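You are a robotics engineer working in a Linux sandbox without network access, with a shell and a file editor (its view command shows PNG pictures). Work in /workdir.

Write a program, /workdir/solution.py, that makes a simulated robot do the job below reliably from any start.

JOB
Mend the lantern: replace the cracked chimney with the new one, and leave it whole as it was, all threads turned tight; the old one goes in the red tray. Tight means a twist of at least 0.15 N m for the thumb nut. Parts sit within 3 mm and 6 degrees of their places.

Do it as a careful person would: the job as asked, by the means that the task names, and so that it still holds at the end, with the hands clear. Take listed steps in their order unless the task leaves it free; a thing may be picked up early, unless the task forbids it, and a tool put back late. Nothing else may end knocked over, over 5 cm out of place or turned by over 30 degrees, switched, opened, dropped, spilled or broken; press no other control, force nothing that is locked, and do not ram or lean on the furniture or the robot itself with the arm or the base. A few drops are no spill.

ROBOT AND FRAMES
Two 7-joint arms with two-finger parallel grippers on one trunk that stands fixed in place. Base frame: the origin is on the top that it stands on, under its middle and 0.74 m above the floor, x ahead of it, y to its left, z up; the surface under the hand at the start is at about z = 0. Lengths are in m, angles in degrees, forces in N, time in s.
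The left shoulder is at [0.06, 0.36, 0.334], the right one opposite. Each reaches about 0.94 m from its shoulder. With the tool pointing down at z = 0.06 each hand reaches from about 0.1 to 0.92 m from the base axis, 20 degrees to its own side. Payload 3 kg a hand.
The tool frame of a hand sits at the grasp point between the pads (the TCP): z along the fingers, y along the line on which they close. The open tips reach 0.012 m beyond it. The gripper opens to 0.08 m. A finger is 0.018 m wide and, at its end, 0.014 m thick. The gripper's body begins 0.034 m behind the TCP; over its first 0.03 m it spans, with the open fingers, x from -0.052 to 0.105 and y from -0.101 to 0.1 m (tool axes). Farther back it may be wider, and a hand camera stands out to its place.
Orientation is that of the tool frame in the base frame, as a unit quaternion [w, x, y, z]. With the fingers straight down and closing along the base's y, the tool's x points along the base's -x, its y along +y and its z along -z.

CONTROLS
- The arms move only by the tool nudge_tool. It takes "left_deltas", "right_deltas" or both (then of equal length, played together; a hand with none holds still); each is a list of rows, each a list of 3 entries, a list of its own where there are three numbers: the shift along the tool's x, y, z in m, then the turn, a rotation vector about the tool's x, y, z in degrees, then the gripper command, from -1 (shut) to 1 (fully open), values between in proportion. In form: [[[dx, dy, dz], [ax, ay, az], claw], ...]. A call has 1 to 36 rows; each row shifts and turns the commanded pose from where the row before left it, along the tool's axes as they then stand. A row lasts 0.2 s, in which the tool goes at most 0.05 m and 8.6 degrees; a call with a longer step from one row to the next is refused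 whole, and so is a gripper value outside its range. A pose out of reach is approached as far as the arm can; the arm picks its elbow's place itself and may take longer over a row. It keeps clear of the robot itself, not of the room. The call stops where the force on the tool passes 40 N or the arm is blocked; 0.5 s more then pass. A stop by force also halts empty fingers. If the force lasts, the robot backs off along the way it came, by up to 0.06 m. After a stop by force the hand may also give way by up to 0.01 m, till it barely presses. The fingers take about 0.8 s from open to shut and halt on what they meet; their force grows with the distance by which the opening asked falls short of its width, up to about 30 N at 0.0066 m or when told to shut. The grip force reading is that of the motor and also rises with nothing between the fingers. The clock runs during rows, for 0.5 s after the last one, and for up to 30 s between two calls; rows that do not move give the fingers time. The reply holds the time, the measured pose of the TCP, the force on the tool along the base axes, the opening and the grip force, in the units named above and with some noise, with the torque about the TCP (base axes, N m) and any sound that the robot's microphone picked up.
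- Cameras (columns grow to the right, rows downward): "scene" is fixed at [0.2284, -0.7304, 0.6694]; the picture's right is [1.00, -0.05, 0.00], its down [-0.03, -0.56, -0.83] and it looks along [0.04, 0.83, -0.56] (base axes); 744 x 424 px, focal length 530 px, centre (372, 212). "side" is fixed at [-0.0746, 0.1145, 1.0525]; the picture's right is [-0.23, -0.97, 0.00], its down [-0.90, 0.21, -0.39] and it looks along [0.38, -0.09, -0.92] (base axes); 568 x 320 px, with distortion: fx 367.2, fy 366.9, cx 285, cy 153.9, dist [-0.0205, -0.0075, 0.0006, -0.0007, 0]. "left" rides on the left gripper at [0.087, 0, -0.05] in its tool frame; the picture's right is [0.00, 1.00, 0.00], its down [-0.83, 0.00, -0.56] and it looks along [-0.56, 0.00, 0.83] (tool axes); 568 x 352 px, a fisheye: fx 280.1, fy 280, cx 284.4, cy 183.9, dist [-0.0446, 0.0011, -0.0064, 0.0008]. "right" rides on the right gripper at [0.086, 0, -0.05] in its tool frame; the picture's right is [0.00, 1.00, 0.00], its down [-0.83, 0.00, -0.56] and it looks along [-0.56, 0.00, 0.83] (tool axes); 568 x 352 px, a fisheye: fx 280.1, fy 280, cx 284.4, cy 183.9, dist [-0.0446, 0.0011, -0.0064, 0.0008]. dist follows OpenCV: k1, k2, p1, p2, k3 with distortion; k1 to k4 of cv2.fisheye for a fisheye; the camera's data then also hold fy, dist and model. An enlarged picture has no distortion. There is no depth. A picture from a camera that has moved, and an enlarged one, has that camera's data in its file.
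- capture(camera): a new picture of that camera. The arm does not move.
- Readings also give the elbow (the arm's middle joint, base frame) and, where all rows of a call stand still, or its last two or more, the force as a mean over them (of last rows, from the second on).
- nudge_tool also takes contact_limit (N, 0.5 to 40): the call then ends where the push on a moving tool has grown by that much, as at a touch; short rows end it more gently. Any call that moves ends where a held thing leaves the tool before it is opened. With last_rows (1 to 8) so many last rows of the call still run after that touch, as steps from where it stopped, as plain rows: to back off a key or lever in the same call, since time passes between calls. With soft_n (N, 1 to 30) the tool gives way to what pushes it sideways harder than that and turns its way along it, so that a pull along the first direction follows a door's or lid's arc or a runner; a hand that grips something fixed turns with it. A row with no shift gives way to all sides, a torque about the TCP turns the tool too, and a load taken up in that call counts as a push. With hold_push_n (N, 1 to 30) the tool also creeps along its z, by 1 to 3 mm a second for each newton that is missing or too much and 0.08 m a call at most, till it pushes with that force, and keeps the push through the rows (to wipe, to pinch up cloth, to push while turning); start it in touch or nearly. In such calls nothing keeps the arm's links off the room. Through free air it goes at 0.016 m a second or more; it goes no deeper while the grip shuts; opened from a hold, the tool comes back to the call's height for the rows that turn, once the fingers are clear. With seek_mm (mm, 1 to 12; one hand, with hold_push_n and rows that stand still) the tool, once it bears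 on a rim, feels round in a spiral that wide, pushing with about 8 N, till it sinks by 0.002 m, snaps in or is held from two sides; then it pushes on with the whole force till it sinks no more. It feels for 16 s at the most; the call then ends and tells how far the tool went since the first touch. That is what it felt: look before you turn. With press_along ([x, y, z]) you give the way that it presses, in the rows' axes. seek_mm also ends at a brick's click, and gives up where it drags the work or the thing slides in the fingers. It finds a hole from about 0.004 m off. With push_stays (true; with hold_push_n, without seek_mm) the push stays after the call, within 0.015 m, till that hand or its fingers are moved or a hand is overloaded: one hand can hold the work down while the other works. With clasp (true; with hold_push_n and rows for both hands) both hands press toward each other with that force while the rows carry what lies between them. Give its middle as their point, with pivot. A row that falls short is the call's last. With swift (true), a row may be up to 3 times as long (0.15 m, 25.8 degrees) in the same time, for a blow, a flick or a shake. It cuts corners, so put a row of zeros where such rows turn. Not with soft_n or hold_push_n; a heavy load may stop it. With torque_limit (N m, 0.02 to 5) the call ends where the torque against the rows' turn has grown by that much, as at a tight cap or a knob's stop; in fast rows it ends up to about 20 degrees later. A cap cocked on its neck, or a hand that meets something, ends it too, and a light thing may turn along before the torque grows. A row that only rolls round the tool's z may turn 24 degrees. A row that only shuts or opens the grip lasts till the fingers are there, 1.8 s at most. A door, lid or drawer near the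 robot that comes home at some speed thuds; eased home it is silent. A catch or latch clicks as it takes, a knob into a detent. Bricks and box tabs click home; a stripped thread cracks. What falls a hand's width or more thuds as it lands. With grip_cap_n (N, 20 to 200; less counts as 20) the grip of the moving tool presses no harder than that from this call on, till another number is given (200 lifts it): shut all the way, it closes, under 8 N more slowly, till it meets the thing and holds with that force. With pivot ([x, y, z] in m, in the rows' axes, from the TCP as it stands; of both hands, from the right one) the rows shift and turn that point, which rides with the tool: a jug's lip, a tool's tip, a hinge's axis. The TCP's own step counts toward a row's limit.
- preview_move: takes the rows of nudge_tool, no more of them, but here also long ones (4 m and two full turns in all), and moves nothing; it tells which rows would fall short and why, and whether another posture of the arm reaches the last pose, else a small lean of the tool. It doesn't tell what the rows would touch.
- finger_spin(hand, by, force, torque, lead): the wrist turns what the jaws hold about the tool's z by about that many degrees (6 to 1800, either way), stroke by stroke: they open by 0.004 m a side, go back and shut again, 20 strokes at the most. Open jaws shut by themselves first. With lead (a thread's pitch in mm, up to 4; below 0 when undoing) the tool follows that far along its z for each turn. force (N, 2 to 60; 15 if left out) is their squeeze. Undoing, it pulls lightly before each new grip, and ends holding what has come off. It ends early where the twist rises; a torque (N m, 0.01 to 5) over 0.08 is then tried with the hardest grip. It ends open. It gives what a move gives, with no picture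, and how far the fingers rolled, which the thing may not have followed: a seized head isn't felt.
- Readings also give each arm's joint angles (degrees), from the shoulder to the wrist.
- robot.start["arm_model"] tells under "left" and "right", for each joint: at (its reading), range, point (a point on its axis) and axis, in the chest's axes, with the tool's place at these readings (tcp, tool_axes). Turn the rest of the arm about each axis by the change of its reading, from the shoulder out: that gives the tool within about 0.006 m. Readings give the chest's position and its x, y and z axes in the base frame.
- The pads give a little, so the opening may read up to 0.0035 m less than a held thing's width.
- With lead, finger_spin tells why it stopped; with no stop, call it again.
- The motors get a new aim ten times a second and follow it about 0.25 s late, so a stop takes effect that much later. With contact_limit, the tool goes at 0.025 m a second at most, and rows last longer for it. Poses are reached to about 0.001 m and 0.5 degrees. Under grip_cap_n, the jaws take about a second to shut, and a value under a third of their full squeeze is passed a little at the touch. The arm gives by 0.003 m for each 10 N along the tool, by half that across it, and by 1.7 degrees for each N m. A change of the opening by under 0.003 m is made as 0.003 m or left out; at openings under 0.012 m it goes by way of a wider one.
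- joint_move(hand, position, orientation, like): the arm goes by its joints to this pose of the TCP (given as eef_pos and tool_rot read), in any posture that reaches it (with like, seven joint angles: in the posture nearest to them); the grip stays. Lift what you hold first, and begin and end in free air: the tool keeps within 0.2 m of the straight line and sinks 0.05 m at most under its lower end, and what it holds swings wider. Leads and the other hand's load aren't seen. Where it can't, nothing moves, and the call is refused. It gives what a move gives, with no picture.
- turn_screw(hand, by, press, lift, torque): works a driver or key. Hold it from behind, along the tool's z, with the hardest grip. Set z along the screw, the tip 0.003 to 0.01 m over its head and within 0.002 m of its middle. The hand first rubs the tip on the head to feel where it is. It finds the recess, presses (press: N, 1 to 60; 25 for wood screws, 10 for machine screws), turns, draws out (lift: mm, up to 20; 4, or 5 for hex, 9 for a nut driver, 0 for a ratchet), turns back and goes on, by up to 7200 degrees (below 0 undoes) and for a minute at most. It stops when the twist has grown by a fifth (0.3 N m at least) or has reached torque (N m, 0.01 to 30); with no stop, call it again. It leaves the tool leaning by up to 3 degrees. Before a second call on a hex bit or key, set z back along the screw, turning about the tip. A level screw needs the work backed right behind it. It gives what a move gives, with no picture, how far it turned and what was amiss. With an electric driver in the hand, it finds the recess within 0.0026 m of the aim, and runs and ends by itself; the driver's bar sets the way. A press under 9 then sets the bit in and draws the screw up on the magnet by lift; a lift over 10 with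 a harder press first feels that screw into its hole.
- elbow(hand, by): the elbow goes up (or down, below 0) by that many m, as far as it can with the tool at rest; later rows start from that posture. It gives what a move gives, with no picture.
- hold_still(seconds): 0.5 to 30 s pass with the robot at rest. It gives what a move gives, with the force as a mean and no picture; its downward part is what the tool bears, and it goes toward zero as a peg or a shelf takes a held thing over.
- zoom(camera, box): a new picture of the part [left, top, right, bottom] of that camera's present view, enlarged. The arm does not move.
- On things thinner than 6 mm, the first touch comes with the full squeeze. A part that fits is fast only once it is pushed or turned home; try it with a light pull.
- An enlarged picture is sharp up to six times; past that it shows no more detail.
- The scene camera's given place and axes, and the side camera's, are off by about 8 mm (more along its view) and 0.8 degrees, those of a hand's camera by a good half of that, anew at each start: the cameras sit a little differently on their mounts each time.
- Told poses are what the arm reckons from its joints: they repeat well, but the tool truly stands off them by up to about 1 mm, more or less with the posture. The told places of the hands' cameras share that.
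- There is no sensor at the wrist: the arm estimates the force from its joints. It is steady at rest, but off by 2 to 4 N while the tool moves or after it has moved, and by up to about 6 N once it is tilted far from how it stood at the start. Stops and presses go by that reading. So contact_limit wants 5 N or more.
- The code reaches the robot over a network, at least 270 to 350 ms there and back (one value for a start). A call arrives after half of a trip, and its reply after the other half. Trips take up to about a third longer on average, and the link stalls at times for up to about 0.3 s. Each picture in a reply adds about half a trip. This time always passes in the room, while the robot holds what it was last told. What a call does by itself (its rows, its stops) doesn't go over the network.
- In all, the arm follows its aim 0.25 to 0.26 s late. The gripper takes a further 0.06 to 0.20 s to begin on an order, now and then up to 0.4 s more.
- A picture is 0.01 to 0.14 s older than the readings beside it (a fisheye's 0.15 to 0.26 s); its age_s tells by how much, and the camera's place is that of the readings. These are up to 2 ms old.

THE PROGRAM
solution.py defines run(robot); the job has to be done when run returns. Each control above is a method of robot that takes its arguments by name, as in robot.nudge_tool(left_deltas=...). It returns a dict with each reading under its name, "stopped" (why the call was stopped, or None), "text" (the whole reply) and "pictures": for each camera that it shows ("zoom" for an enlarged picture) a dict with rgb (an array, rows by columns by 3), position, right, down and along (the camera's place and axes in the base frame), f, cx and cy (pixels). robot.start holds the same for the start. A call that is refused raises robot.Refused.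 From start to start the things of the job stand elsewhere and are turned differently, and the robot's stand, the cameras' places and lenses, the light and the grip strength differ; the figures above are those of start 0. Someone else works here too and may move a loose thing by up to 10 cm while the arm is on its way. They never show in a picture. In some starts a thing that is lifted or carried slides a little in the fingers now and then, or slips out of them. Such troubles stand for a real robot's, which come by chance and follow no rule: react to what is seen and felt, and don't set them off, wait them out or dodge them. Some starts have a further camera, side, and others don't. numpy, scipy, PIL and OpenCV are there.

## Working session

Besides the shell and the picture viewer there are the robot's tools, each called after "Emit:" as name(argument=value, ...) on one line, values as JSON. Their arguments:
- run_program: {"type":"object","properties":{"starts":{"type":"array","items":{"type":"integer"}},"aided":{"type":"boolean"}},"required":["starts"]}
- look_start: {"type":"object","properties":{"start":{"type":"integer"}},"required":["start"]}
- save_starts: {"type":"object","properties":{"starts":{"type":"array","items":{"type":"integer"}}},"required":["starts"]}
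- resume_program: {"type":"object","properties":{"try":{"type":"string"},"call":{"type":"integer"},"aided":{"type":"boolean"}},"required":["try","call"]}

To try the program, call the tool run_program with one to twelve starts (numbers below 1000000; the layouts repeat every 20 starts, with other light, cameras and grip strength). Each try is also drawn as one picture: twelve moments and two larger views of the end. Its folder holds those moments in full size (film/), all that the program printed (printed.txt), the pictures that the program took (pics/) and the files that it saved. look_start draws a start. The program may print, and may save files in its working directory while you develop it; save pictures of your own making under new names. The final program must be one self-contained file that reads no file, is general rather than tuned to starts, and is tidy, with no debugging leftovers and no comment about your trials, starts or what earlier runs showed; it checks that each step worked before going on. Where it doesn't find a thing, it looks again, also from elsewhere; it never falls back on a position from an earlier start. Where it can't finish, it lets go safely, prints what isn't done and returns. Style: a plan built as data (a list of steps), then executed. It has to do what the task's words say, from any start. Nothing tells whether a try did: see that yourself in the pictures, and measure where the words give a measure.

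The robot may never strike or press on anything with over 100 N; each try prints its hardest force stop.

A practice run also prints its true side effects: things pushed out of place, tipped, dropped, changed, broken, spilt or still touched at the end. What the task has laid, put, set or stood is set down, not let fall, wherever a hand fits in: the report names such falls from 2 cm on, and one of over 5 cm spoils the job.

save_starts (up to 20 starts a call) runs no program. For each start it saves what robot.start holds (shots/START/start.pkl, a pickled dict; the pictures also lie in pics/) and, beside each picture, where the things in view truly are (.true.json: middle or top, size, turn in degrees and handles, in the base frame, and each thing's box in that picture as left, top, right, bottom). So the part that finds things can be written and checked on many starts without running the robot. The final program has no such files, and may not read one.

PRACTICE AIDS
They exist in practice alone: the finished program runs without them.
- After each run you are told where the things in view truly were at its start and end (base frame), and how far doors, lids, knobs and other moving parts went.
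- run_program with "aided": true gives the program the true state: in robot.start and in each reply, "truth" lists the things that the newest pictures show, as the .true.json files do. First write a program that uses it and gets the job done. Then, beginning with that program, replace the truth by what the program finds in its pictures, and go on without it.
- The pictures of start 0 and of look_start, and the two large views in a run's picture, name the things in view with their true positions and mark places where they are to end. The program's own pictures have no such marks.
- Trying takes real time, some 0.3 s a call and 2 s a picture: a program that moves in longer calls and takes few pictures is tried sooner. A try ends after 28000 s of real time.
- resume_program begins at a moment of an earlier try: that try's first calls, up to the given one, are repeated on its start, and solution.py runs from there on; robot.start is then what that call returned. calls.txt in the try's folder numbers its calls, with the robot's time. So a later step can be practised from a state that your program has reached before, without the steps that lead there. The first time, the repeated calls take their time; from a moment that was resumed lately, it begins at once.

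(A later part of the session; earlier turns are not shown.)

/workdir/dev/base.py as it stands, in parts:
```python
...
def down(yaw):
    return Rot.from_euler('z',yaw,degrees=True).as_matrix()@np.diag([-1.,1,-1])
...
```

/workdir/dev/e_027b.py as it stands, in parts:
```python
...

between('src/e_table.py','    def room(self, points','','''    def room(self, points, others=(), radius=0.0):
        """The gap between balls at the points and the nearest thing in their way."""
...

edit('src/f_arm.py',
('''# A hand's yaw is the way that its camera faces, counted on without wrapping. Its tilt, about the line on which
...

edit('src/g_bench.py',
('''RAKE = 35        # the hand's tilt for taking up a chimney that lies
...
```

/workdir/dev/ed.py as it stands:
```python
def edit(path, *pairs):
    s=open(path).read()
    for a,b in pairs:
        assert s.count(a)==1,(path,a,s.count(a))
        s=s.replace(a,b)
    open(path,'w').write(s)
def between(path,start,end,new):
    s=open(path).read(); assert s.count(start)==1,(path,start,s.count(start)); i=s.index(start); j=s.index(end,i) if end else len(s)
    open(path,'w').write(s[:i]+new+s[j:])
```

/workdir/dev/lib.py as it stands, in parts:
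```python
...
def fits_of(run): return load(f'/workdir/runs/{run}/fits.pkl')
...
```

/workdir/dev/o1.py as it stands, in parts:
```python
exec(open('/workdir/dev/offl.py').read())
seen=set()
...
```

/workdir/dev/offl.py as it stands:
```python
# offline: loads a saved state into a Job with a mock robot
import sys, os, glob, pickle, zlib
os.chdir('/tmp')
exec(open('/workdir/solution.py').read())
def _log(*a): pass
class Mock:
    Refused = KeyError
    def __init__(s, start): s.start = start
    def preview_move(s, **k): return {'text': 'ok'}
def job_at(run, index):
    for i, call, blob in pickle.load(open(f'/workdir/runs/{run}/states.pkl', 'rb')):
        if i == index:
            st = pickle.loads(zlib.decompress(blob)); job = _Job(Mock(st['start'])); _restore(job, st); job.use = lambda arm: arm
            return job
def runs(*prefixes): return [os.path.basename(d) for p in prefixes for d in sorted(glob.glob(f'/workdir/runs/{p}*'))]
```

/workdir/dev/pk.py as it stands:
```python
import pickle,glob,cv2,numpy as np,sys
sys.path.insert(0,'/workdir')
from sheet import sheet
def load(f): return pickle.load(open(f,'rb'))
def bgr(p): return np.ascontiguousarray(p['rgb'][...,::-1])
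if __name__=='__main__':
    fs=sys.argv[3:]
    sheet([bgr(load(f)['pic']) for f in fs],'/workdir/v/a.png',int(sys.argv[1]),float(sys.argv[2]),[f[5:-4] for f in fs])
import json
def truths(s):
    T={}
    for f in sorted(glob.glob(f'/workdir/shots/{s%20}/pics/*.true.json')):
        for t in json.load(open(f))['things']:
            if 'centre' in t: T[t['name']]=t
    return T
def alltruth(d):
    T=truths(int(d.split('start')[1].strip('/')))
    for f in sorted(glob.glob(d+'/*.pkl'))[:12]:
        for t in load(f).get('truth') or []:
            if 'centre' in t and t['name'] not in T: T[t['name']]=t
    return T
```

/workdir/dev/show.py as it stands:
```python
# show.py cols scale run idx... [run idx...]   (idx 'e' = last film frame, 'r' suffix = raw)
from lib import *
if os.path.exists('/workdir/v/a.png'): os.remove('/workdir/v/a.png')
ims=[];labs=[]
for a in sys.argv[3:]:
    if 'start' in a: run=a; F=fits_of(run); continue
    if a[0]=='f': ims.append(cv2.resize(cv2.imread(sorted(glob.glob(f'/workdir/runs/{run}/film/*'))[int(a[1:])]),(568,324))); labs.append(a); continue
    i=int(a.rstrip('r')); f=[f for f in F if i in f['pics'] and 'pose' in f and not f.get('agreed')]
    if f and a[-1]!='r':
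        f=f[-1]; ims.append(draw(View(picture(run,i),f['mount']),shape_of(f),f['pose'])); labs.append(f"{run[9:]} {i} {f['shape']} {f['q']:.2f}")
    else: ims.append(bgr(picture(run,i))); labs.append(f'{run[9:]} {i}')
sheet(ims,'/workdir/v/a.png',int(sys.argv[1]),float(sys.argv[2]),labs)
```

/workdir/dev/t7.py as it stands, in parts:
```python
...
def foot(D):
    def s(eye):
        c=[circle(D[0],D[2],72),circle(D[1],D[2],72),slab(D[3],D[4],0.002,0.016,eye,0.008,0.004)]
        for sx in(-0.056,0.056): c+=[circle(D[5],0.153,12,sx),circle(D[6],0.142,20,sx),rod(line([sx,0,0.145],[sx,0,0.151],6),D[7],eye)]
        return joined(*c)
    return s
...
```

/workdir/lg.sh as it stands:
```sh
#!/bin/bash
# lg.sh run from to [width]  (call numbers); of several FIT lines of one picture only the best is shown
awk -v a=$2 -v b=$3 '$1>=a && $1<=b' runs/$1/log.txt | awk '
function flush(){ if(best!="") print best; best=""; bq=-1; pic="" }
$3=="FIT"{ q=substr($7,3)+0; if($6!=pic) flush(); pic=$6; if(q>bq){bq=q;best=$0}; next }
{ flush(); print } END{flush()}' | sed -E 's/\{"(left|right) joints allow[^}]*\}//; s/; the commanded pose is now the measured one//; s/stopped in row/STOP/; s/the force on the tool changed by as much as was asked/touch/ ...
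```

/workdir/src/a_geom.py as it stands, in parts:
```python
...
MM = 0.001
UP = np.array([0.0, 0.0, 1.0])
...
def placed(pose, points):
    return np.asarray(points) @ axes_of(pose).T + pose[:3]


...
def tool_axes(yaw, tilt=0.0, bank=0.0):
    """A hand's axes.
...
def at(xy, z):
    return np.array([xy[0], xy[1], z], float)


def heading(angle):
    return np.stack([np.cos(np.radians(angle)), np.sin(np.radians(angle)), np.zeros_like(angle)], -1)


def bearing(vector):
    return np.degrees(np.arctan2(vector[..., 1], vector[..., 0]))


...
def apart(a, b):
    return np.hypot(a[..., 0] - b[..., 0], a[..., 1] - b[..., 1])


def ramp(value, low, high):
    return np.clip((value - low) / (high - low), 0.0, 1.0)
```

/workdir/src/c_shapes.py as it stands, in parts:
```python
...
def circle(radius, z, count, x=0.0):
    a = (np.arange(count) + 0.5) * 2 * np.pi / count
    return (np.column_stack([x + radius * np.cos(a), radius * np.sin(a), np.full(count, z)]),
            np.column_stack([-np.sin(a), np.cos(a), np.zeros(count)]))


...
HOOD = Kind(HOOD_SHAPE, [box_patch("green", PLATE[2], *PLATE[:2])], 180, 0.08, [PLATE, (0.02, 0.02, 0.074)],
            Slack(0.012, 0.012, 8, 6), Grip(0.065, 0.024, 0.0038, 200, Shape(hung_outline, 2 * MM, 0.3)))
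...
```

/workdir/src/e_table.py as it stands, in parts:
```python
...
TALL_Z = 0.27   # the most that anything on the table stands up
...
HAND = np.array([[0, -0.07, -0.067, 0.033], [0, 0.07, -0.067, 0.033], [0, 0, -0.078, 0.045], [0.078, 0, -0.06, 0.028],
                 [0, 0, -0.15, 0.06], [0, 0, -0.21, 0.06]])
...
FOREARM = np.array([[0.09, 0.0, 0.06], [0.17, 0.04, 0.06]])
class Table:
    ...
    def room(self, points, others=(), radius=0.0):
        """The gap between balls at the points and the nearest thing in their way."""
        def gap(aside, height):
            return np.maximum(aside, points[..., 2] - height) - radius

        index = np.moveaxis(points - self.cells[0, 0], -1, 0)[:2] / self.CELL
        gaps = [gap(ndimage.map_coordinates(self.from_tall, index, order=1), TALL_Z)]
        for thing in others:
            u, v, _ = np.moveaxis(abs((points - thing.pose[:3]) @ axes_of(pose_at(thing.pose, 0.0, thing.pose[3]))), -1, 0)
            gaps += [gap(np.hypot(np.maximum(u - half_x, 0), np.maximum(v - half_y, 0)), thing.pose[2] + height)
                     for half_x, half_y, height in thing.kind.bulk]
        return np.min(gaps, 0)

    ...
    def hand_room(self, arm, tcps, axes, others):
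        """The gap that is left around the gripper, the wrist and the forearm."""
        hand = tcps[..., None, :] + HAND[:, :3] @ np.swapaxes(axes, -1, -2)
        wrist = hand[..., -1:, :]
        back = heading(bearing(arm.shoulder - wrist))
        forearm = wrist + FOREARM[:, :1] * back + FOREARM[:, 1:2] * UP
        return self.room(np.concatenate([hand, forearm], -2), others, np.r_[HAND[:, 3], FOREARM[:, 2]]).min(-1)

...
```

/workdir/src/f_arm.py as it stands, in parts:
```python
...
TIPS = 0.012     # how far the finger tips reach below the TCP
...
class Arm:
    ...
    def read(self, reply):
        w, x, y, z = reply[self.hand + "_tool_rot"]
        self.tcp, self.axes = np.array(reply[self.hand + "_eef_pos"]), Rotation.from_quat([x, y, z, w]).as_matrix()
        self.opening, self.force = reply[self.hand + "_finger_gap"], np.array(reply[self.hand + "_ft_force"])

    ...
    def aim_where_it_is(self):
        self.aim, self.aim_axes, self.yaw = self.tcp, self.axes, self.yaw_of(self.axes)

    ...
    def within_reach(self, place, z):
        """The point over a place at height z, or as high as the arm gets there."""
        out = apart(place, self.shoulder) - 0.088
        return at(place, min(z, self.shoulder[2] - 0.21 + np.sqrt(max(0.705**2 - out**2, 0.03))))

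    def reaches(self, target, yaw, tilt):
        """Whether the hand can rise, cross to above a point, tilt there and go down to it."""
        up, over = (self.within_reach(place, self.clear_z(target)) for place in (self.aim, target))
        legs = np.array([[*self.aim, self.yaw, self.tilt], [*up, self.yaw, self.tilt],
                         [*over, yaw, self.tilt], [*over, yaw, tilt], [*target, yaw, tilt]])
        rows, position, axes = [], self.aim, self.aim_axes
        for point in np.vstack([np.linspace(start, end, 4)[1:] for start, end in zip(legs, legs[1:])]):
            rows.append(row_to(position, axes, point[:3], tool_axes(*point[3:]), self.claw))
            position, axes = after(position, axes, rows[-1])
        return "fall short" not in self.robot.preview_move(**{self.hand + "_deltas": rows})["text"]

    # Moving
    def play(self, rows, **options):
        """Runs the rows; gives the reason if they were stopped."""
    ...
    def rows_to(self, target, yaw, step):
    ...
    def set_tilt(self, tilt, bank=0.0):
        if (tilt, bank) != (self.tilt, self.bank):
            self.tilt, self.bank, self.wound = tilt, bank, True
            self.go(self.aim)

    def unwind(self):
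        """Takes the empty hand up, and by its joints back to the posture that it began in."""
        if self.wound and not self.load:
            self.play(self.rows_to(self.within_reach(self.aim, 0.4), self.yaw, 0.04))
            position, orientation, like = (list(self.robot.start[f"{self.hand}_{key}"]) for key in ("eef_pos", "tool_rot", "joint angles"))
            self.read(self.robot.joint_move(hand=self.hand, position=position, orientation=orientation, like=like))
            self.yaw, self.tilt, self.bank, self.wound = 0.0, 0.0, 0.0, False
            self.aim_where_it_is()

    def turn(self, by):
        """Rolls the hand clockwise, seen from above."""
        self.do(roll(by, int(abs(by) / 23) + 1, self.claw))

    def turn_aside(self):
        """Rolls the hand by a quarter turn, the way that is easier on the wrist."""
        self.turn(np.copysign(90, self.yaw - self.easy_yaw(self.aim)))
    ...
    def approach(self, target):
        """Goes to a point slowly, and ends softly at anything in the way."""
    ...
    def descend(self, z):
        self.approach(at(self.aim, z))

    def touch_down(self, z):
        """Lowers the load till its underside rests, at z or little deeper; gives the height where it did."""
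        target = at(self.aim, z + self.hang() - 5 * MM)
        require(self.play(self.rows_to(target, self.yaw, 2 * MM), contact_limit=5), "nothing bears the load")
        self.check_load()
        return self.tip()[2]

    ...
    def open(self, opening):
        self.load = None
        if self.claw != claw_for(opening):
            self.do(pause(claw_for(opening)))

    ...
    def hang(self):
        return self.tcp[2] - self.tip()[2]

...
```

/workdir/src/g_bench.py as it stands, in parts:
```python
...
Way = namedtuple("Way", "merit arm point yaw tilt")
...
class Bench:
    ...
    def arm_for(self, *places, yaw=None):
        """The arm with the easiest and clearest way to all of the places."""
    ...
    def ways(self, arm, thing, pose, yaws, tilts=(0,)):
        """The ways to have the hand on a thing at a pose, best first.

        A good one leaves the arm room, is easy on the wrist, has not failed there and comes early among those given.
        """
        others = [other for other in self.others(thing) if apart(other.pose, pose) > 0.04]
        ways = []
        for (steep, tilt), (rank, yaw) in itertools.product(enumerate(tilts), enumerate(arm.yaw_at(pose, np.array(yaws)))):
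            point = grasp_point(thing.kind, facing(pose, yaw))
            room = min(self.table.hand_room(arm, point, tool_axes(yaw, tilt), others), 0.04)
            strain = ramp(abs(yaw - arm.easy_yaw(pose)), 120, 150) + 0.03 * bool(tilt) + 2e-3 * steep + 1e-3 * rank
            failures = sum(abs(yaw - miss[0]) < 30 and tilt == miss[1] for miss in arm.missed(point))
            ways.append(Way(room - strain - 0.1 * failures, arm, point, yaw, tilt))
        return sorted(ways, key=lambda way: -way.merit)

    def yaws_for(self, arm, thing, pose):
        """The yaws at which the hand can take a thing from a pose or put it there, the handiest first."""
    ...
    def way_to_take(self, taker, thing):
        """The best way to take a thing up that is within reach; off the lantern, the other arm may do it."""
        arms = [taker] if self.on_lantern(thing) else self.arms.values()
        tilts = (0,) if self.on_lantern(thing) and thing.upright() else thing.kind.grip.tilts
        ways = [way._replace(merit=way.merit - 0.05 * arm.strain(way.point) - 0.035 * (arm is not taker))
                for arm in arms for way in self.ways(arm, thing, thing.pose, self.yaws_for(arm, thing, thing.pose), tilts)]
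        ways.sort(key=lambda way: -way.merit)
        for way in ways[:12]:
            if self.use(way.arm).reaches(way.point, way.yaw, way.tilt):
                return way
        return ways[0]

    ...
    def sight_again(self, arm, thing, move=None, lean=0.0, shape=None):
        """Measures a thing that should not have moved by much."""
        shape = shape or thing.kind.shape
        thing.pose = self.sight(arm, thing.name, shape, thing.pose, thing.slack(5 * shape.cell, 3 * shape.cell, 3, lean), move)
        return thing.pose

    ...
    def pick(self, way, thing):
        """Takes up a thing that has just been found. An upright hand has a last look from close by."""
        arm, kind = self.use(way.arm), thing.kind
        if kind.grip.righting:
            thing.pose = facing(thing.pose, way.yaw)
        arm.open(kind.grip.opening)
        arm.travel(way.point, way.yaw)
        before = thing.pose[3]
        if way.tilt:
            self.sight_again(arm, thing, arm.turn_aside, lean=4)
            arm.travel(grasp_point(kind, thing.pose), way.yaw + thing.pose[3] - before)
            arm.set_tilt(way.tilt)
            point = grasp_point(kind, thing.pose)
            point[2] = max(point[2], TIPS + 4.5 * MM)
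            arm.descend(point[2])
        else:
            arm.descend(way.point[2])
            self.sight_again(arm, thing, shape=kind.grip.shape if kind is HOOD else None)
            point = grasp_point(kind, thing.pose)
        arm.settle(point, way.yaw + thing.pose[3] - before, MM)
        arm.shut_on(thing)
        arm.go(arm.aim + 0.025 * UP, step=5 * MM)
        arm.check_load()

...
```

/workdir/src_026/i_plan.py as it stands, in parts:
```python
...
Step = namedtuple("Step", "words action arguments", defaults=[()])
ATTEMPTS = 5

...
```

```bash
cd /workdir && n=$(grep "blocked" runs/028_start58/log.txt | awk '{print $1}' | head -1); ./lg.sh 028_start58 $((n-3)) $((n+30)) 170 | grep  "WAY\|blocked" | cut -c1-150; echo; n=$(grep INJECT runs/028_start63/log.txt | awk '{print $1}' | tail -1); ./lg.sh 028_start63 $((n+3)) $((n+9)) 150 | grep -v "not seen there"; echo; grep -h "^start the\|^screw\|^turn the\|^put the hood\|^seat\|^unscrew" runs/02[2568]*/printed.txt | sed -E 's/first |second //g; s/(left|right) (hand|arm)/X/g; s/row [0-9]+/row/' | cut -c1-130 | sort | uniq -c | sort -rn
```

```text
 784 1613.1 WAY second thumb nut NUT left for left merit -4 yaw -145 tilt 0 [536.2,-40.2,15.0]
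 786 1628.1 l 29 cl9 [539.1,-41.0,52.2] y-144.7 j7=-115.9 F [0.5,0.1,1.8] gap 0.032 0.1 STOP 27 (left hand): the arm was blocked (forearm on something
 787 1629.4 l 4 cl9 [541.9,-42.7,53.5] y-144.6 j7=-116.0 F [0.4,0.5,1.5] gap 0.032 0.0 STOP 2 (left hand): the arm was blocked (forearm on something o
 787 1629.4 TROUBLE the left hand does not get to its place: STOP 2 (left hand): the arm was blocked (forearm on something outside)
 791 1633.7 WAY second thumb nut NUT left for left merit -29 yaw -185 tilt 0 [535.5,-39.6,15.0]
 792 1647.2 l 29 cl9 [536.0,-39.9,47.5] y175.0 j7=-153.1 F [0.3,-0.6,2.4] gap 0.032 0.1 STOP 27 (left hand): the arm was blocked (forearm on something
 793 1648.5 l 4 cl9 [540.1,-42.3,49.0] y175.0 j7=-153.2 F [2.2,0.9,1.2] gap 0.032 0.0 STOP 2 (left hand): the arm was blocked (forearm on something ou
 793 1648.5 TROUBLE the left hand does not get to its place: STOP 2 (left hand): the arm was blocked (forearm on something outside)
 799 1663.5 WAY second thumb nut NUT left for left merit -54 yaw -25 tilt 0 [536.7,-36.8,15.0]

 377 799.4 l 1 d[0.0] [347.5,48.2,354.0] y-83.7 j7=-54.6 F [-0.2,-0.9,0.6] gap 0.012 0.1 
 378 800.7 l 2 [348.0,46.9,369.3] y-92.3 j7=-62.6 F [0.1,0.3,-1.2] gap 0.012 0.0 
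 379 800.7 SCAN LYING_HOOD [172] [482.2,126.0,0.0,70.0]:0.83 [404.7,-191.5]:0.76 [584.7,-151.5,0.0,40.0]:0.72
 379 800.7 SCAN LYING_HOOD [172] [339.7,-81.5,142.0,130.0]:0.80 [299.7,-111.5,142.0,170.0]:0.55 [387.2,-99.0,142.0,10.0]:0.53
 379 800.7 SCAN HOOD [172] [492.2,126.0,0.0,150.0]:0.63 [367.2,-171.5,0.0,170.0]:0.51 [314.7,-166.5]:0.50
 379 800.7 SCAN HOOD [172] [312.2,-109.0,142.0,80.0]:0.71 [352.2,-79.0,142.0,0.0]:0.65 [387.2,-116.5,142.0,100.0]:0.39
 380 800.7 FIT tumbled pic 173 q=0.14 [499.5,95.8,-0.0,248.4,-1.4,-0.1] err [51.5,-26.2,51.0] -64 tilt 137.0
 381 800.7 FIT tumbled pic 174 q=0.13 [342.6,-114.0,141.9,120.8,0.3,-0.7] err [-105.4,-236.0,192.9] -11 tilt 137.0
 382 800.7 FIT tumbled pic 175 q=0.25 [432.5,-209.7,-7.5,173.8,-5.4,-1.6] err [-15.5,-331.7,43.5] 42 tilt 137.0
 383 800.7 FIT hood pic 176 q=0.38 [311.1,-118.9,142.4,83.9,3.7,-0.5] err [-136.9,-240.9,193.4] -48 tilt 137.0

     18 start the thumb nut on its stud: the thumb nut is not seen where it should be
     16 start the thumb nut on its stud: the thumb nut has left the fingers
     13 turn the thumb nut tight: the thumb nut does not get tight
     11 put the hood back on: the hood has left the fingers
     10 put the hood back on: the hood is not seen where it should be
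      8 seat the new chimney in the lantern: the new chimney has left the fingers
      7 start the thumb nut on its stud: the X does not get to its place: stopped in row (X): the force on the tool changed by as much as 
      4 start the thumb nut on its stud: it found no way there; nothing moved
      4 seat the new chimney in the lantern: the X does not get to its place: out of reach
      4 seat the new chimney in the lantern: nothing bears the load
      4 put the hood back on: the X does not get to its place: stopped in row (X): the force on the tool changed by as much as was asked; 
      3 turn the thumb nut tight: the thumb nut does not go down
      3 turn the thumb nut tight: the thumb nut binds above its seat
      2 unscrew the thumb nut: the X was stopped: stopped in row (X): the held thing left the tool; the commanded pose is now the measured
      2 start the thumb nut on its stud: the thumb nut is not to be found
      2 start the thumb nut on its stud: the X does not get to its place: stopped in row (X): the arm was blocked (forearm on something ou
      2 put the hood back on: the hood hangs askew
      2 put the hood back on: the X was stopped: stopped in row (X): the held thing left the tool; the commanded pose is now the measured 
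      1 start the thumb nut on its stud: the thumb nut does not meet its stud
      1 start the thumb nut on its stud: the spot is not bare
      1 start the thumb nut on its stud: the X does not reach that far
      1 start the thumb nut on its stud: the X does not get to its place: out of reach
      1 start the thumb nut on its stud: the X does not get to its place: it does not settle
      1 seat the new chimney in the lantern: the new chimney is not seen where it should be
      1 seat the new chimney in the lantern: the X was stopped: stopped in row (X): the held thing left the tool; the commanded pose is no
      1 put the hood back on: the pair of studs is not seen where it should be
      1 put the hood back on: the hood rests 5 mm off its height
```

```bash
cd /workdir && python3 dev/show.py 3 0.9 028_start63 172r 173r f11; cat > dev/nb.py <<'EOF'
# single-view error of the held nut along the ray against that seen while unscrewing
from lib import *
rows=[]
for d in sorted(glob.glob('/workdir/runs/02[568]_*')):
    run=os.path.basename(d); F=[f for f in fits_of(run) if f['shape']=='nut' and f['truth'] is not None]
    for hand in ('left','right'):
        b=[];last=[]
        for f in F:
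            if f['hand']!=hand: continue
            if f.get('agreed'):
                if 'unscrew' in f['step']: b+= [(g['pose'][2]-f['pose'][2]) for g in last[-2:]]
            else: last.append(f)
        e=[f['pose'][2]-f['truth'][2] for f in F if f['hand']==hand and f['by']=='sight_load<start_nut' and f['truth'][4]<3 and f['pose'][2]<0.2]
        exy=[apart(f['pose'],f['truth']) for f in F if f['hand']==hand and f['by']=='sight_load<start_nut' and f['truth'][4]<3 and f['pose'][2]<0.2]
        if b and e: rows.append((np.median(b)*1e3,np.std(b)*1e3,np.mean(e)*1e3,np.mean(exy)*1e3,len(e)))
r=np.array(rows); print(len(r)); print('mean',r.mean(0),'std',r.std(0)); print('corr',np.corrcoef(r[:,0],r[:,2])[0,1],'resid',np.std(r[:,2]-r[:,0]),np.mean(r[:,2]-r[:,0])); print(r[np.argsort(-r[:,3])][:8])
EOF
cd dev && python3 nb.py
```

```text
46
mean [0.083 0.19  0.286 0.966 2.348] std [0.17  0.038 0.4   0.39  1.272]
corr 0.03503257587950925 resid 0.42911991530975335 0.20324158436369022
[[-0.089  0.256  0.588  2.094  2.   ]
 [-0.083  0.231 -0.754  1.753  2.   ]
 [ 0.032  0.159  0.249  1.719  2.   ]
 [ 0.175  0.181  0.534  1.572  2.   ]
 [ 0.486  0.245  1.173  1.564  4.   ]
 [-0.122  0.202 -0.279  1.375  2.   ]
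 [-0.069  0.134  1.088  1.36   2.   ]
 [ 0.192  0.165 -0.142  1.276  2.   ]]
```

View /workdir/v/a.png

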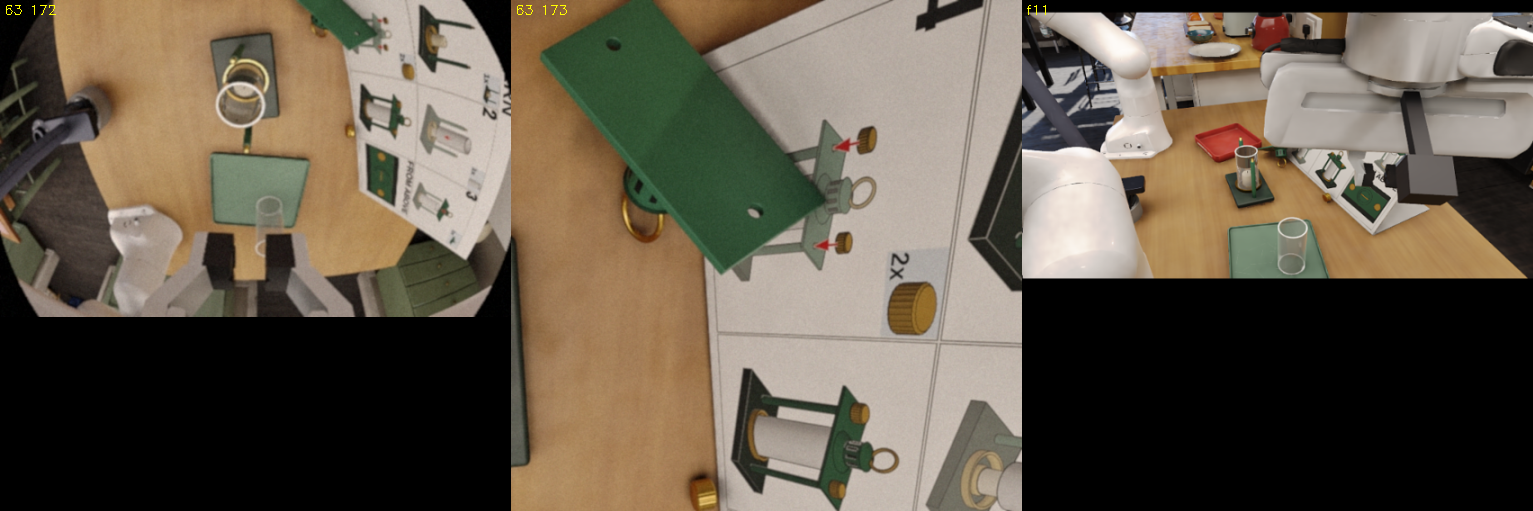

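```bash
cd /workdir && cat > dev/e_029.py <<'EOF'
import sys; sys.path.insert(0,'/workdir/dev')
from ed import *
between('src/f_arm.py', "    def unwind(self):", "    def turn(self, by):", '''    def unwind(self):
        """Takes the empty hand up and upright; where it can, by its joints back to the posture that it began in."""
        if self.wound and not self.load:
            self.play(self.rows_to(self.within_reach(self.aim, 0.4), self.yaw, 0.04))
            start = {key: list(self.robot.start[f"{self.hand}_{reading}"]) for key, reading in
                     (("position", "eef_pos"), ("orientation", "tool_rot"), ("like", "joint angles"))}
            try:
                self.read(self.robot.joint_move(hand=self.hand, **start))
            except self.robot.Refused:
                self.set_tilt(0.0)
                return
            self.yaw, self.tilt, self.bank, self.wound = 0.0, 0.0, 0.0, False
            self.aim_where_it_is()

''')
edit('src/f_arm.py',
('''        return "fall short" not in self.robot.preview_move(**{self.hand + "_deltas": rows})["text"]
''', '''        text = self.robot.preview_move(**{self.hand + "_deltas": rows})["text"]
        return str(len(rows)) not in text.partition("fall short")[2].partition("(")[0]
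'''),
('''"""Whether the hand can rise, cross to above a point, tilt there and go down to it."""''',
 '''"""Whether the hand gets to a point if it rises, crosses to above it, tilts there and goes down."""'''),
('''        """Lowers the load till its underside rests, at z or little deeper; gives the height where it did."""
        target = at(self.aim, z + self.hang() - 5 * MM)
''', '''        """Lowers the load till it rests, which should be with its underside at z; gives the height where it did."""
        target = at(self.aim, z + self.hang() - 0.05)
'''))
edit('src/g_bench.py',
('''            room = min(self.table.hand_room(arm, point, tool_axes(yaw, tilt), others), 0.04)
''', '''            room = self.table.hand_room(arm, point, tool_axes(yaw, tilt), others)
'''),
("Way(room - strain - 0.1 * failures,", "Way(min(0.04, room, 4 * room) - strain - 0.1 * failures,"),
('''        """Takes up a thing that has just been found. An upright hand has a last look from close by."""''',
 '''        """Takes up a thing that has just been found, after a last look from close by or from two sides."""'''),
('''        if way.tilt:
            self.sight_again(arm, thing, arm.turn_aside, lean=4)
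''', '''        if way.tilt or kind.grip.righting:
            self.sight_again(arm, thing, arm.turn_aside, lean=4)
'''),
('''            point[2] = max(point[2], TIPS + 4.5 * MM)
            arm.descend(point[2])
        else:
            arm.descend(way.point[2])
            self.sight_again(arm, thing, shape=kind.grip.shape if kind is HOOD else None)
''', '''            point[2] = max(point[2], TIPS + 4.5 * MM)
            arm.approach(point)
        else:
            arm.approach(way.point)
            with suppress(Trouble):
                self.sight_again(arm, thing, shape=kind.grip.shape if kind is HOOD else None)
'''))
edit('src/i_plan.py', ("ATTEMPTS = 5", "ATTEMPTS = 8"))
EOF
python3 dev/e_029.py && ./build.sh | tail -1 && python3 dev/o1.py | grep "T-\?[0-9]\|!\|m-" ; n=$(grep "rests 5" runs/028_start55/log.txt | awk '{print $1}' | head -1); ./lg.sh 028_start55 $((n-11)) $((n+1)) 140
```

```text
1724 solution.py
 7 | nutspot 50 d19 | hoodspot 28 50 | old r m40 y7 | tray r m40 y0 | new l m-1 y0 | hood r m40 y-0 | nut r m38 y20 | nut l m40 y0
19 | nutspot 52 d23 | hoodspot 52 51 | old r m40 y12 | tray r m40 y0 | new r m-7 y-120 T40 | hood l m40 y-0 | nut r m40 y0 | nut l m40 y0
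 372 762.1 r 11 [677.6,-220.0,303.1] y56.6 j7=-39.0 F [1.8,1.2,0.8] gap 0.0041 38.2 
 373 766.5 r 17 [448.5,14.7,301.2] y56.1 j7=-11.6 F [-0.7,-1.0,-0.9] gap 0.0041 38.0 
 374 767.6 r 1 d[0.0] cl9 [448.6,14.6,301.2] y56.1 j7=-11.6 F [-0.8,-1.0,-0.8] gap 0.0041 38.1 
 375 767.6 FIT studs pic 125 q=0.82 [507.7,-26.6,147.2,56.3] err [-0.3,0.4,1.2] -1 tilt 0.0
 376 770.5 r 8 [573.4,-68.7,302.2] y56.1 j7=-22.5 F [0.2,2.0,-1.6] gap 0.0041 38.1 
 377 771.5 r 1 d[0.0] cl9 [573.1,-68.5,302.1] y56.1 j7=-22.5 F [0.2,1.9,-1.6] gap 0.0041 37.3 
 378 771.5 FIT studs pic 126 q=1.00 [509.1,-25.7,147.4,56.6] err [1.1,1.3,1.4] -0 tilt 0.0
 378 771.5 AGREED [508.7,-26.3,146.7,56.5] err [0.7,0.7,0.7] -0 tilt 0.0
 379 771.5 FIT hung pic 127 q=0.81 [573.0,-68.8,238.1,55.2,-0.5,-0.3] err [1.0,0.2,0.1] -1 tilt 0.0
 380 774.1 r 4 [511.7,-27.5,302.4] y57.2 j7=-18.7 F [0.4,2.6,1.3] gap 0.0041 37.8 
 381 778.1 r 8 cl9 [512.1,-27.2,221.6] y57.2 j7=-15.0 F [0.9,1.6,2.2] gap 0.0041 38.0 
 382 779.2 r 1 d[-3.4,1.2,0.4] [509.0,-26.4,222.0] y57.2 j7=-14.8 F [-0.7,1.6,-1.6] gap 0.0041 37.9 
 383 781.4 r 11 cl5 [508.8,-26.0,211.4] y57.2 j7=-14.2 F [0.9,0.1,0.9] gap 0.0041 37.7 STOP 7 (right hand): touch; the commanded pose now li
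 383 781.4 TROUBLE the hood rests 5 mm off its height
 384 783.2 r 5 [509.1,-26.5,302.3] y57.4 j7=-18.8 F [-0.5,-0.5,-1.0] gap 0.0041 37.5 
 384 783.2 SPOT right 50 [640.0,-250.0] 56; 50 [640.0,-250.0] 11;
```

```bash
cd /workdir && python3 - <<'EOF'
import sys; sys.path.insert(0,'dev')
from ed import *
edit('src/e_table.py', ("""        gaps = [gap(ndimage.map_coordinates(self.from_tall, index, order=1), TALL_Z)]
""", """        gaps = [gap(ndimage.map_coordinates(self.from_tall, index, order=1), TALL_Z)]
"""))
edit('src/g_bench.py', ("0.03 * bool(tilt)", "0.04 * bool(tilt)"), ("0.035 * (arm is not taker)", "0.04 * (arm is not taker)"))
EOF
./build.sh | tail -1; cat > dev/o3.py <<'EOF'
exec(open('/workdir/dev/offl.py').read())
import json
for run in ('022_start39','026_start59','028_start59'):
    j=job_at(run,9)
    if j is None: continue
    taker=j.arm_for(j.new.pose,j.foot.pose,j.foot.pose); th=j.new
    for arm in j.arms.values():
        for tilts in ((0,),(-20,20,40)):
            way=j.ways(arm,th,th.pose,j.yaws_for(arm,th,th.pose),tilts)[0]
            axes=tool_axes(way.yaw,way.tilt); hand=way.point+HAND[:,:3]@axes.T; wrist=hand[-1:]; back=heading(bearing(arm.shoulder-wrist)); pts=np.vstack([hand,wrist+FOREARM[:,:1]*back+FOREARM[:,1:2]*UP]); rad=np.r_[HAND[:,3],FOREARM[:,2]]
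            print(run,arm.hand,arm is taker,f'{way.merit*1000:.0f} y{way.yaw:.0f} t{way.tilt}',(j.table.room(pts,(),rad)*1000).astype(int))
L=[t for f in glob.glob('/workdir/shots/19/pics/*.true.json') for t in json.load(open(f))['things'] if 'leaflet' in t['name']][0]; print({k:L[k] for k in L if k in('centre','size','yaw')})
T=j.table; im=np.dstack([np.where(T.from_tall==0,40,np.where(T.from_edge==0,150,230))]*3).astype(np.uint8); im=cv2.resize(im,None,fx=5,fy=5,interpolation=cv2.INTER_NEAREST)
px=lambda p:(int((p[1]-T.YS[0])/0.01*5+2),int((p[0]-T.XS[0])/0.01*5+2))
c=np.r_[L['centre'],L['yaw'],0,0]; s=np.array(L['size'])/2
cv2.polylines(im,[np.array([px(placed(c,[a*s[0],b*s[1],0])) for a,b in ((1,1),(1,-1),(-1,-1),(-1,1))])],True,(0,0,255))
for t in j.things: cv2.circle(im,px(t.pose),int(t.kind.radius*500),(255,0,0))
cv2.imwrite('/workdir/v/a.png',im)
EOF
python3 dev/o3.py
```

```text
1724 solution.py
022_start39 left False -24 y-81 t0 [ -3 124  45  64  30  30  -6  33]
022_start39 left False -16 y19 t40 [115  86  90  45 118 156  84  38]
022_start39 right True -24 y100 t0 [123  -3  45  65  30  30  -6  33]
022_start39 right True -15 y-20 t40 [ 62 121  95  41 119 150  78  40]
026_start59 left False -8 y-80 t0 [ 11 148  67  93  52  52  -1  33]
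026_start59 left False -10 y-20 t40 [ 85 149 115  64 144 173 102  41]
026_start59 right True -5 y98 t0 [148  10  67  86  52  52  -1  33]
026_start59 right True -9 y38 t40 [158  94 109  68 135 172 101  55]
028_start59 left False -8 y-80 t0 [ 11 148  67  93  52  52  -1  33]
028_start59 left False -10 y-20 t40 [ 85 149 115  64 144 173 102  41]
028_start59 right True -5 y98 t0 [148  10  67  86  52  52  -1  33]
028_start59 right True -9 y38 t40 [158  94 109  68 135 172 101  55]Traceback (most recent call last):
  File "/workdir/dev/o3.py", line 12, in <module>
    L=[t for f in glob.glob('/workdir/shots/19/pics/*.true.json') for t in json.load(open(f))['things'] if 'leaflet' in t['name']][0]; print({k:L[k] for k in L if k in('centre','size','yaw')})
      ~~~~~~~~~~~~~~~~~~~~~~~~~~~~~~~~~~~~~~~~~~~~~~~~~~~~~~~~~~~~~~~~~~~~~~~~~~~~~~~~~~~~~~~~~~~~~~~~~~~~~~~~~~~~~~~~~~~~~~~~~~~~^^^
IndexError: list index out of range
```

View /workdir/v/a.png

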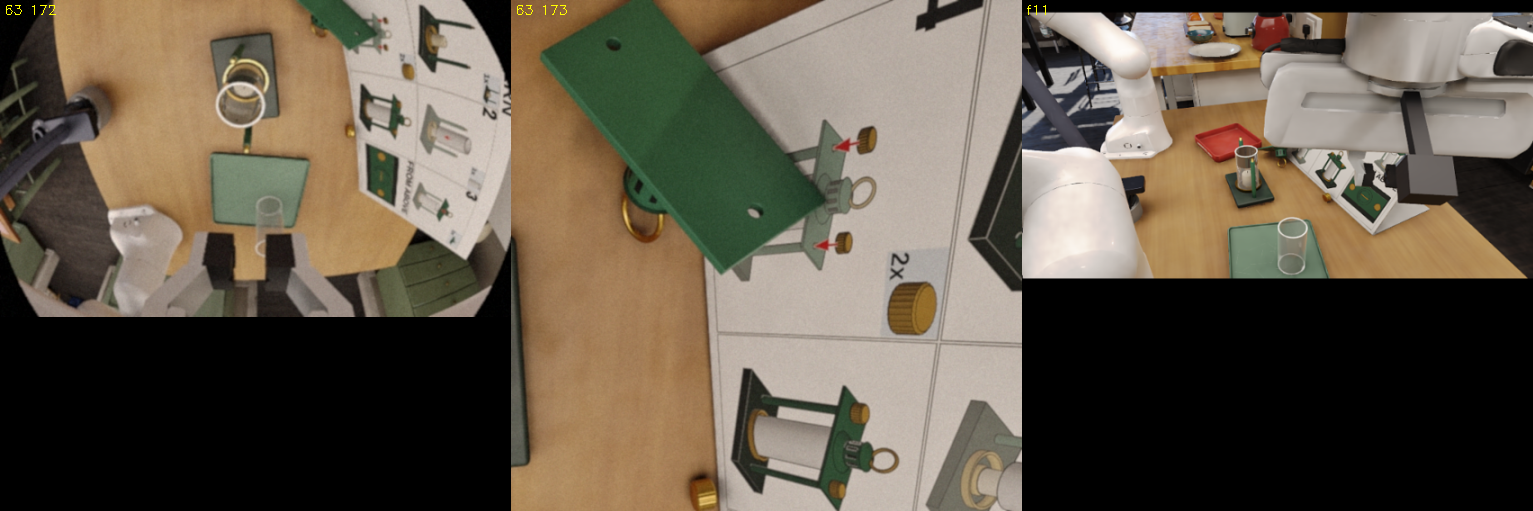

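```bash
cd /workdir && python3 - <<'EOF'
import sys; sys.path.insert(0,'dev')
from ed import *
edit('src/g_bench.py', ("Way(min(0.04, room, 4 * room) - strain - 0.1 * failures,", "Way(min(room, 0.04) - ramp(room, -0.007, -0.1) - strain - 0.1 * failures,"))
EOF
./build.sh | tail -1; python3 dev/o1.py | grep "T-\?[0-9]\|!\|m-"; cp -r src src_029
```

```text
1724 solution.py
 7 | nutspot 50 d19 | hoodspot 28 50 | old r m40 y7 | tray r m40 y0 | new l m-1 y0 | hood r m40 y-0 | nut r m38 y20 | nut l m40 y0
19 | nutspot 52 d23 | hoodspot 52 51 | old r m40 y12 | tray r m40 y0 | new r m-6 y0 | hood l m40 y-0 | nut r m40 y0 | nut l m40 y0
```

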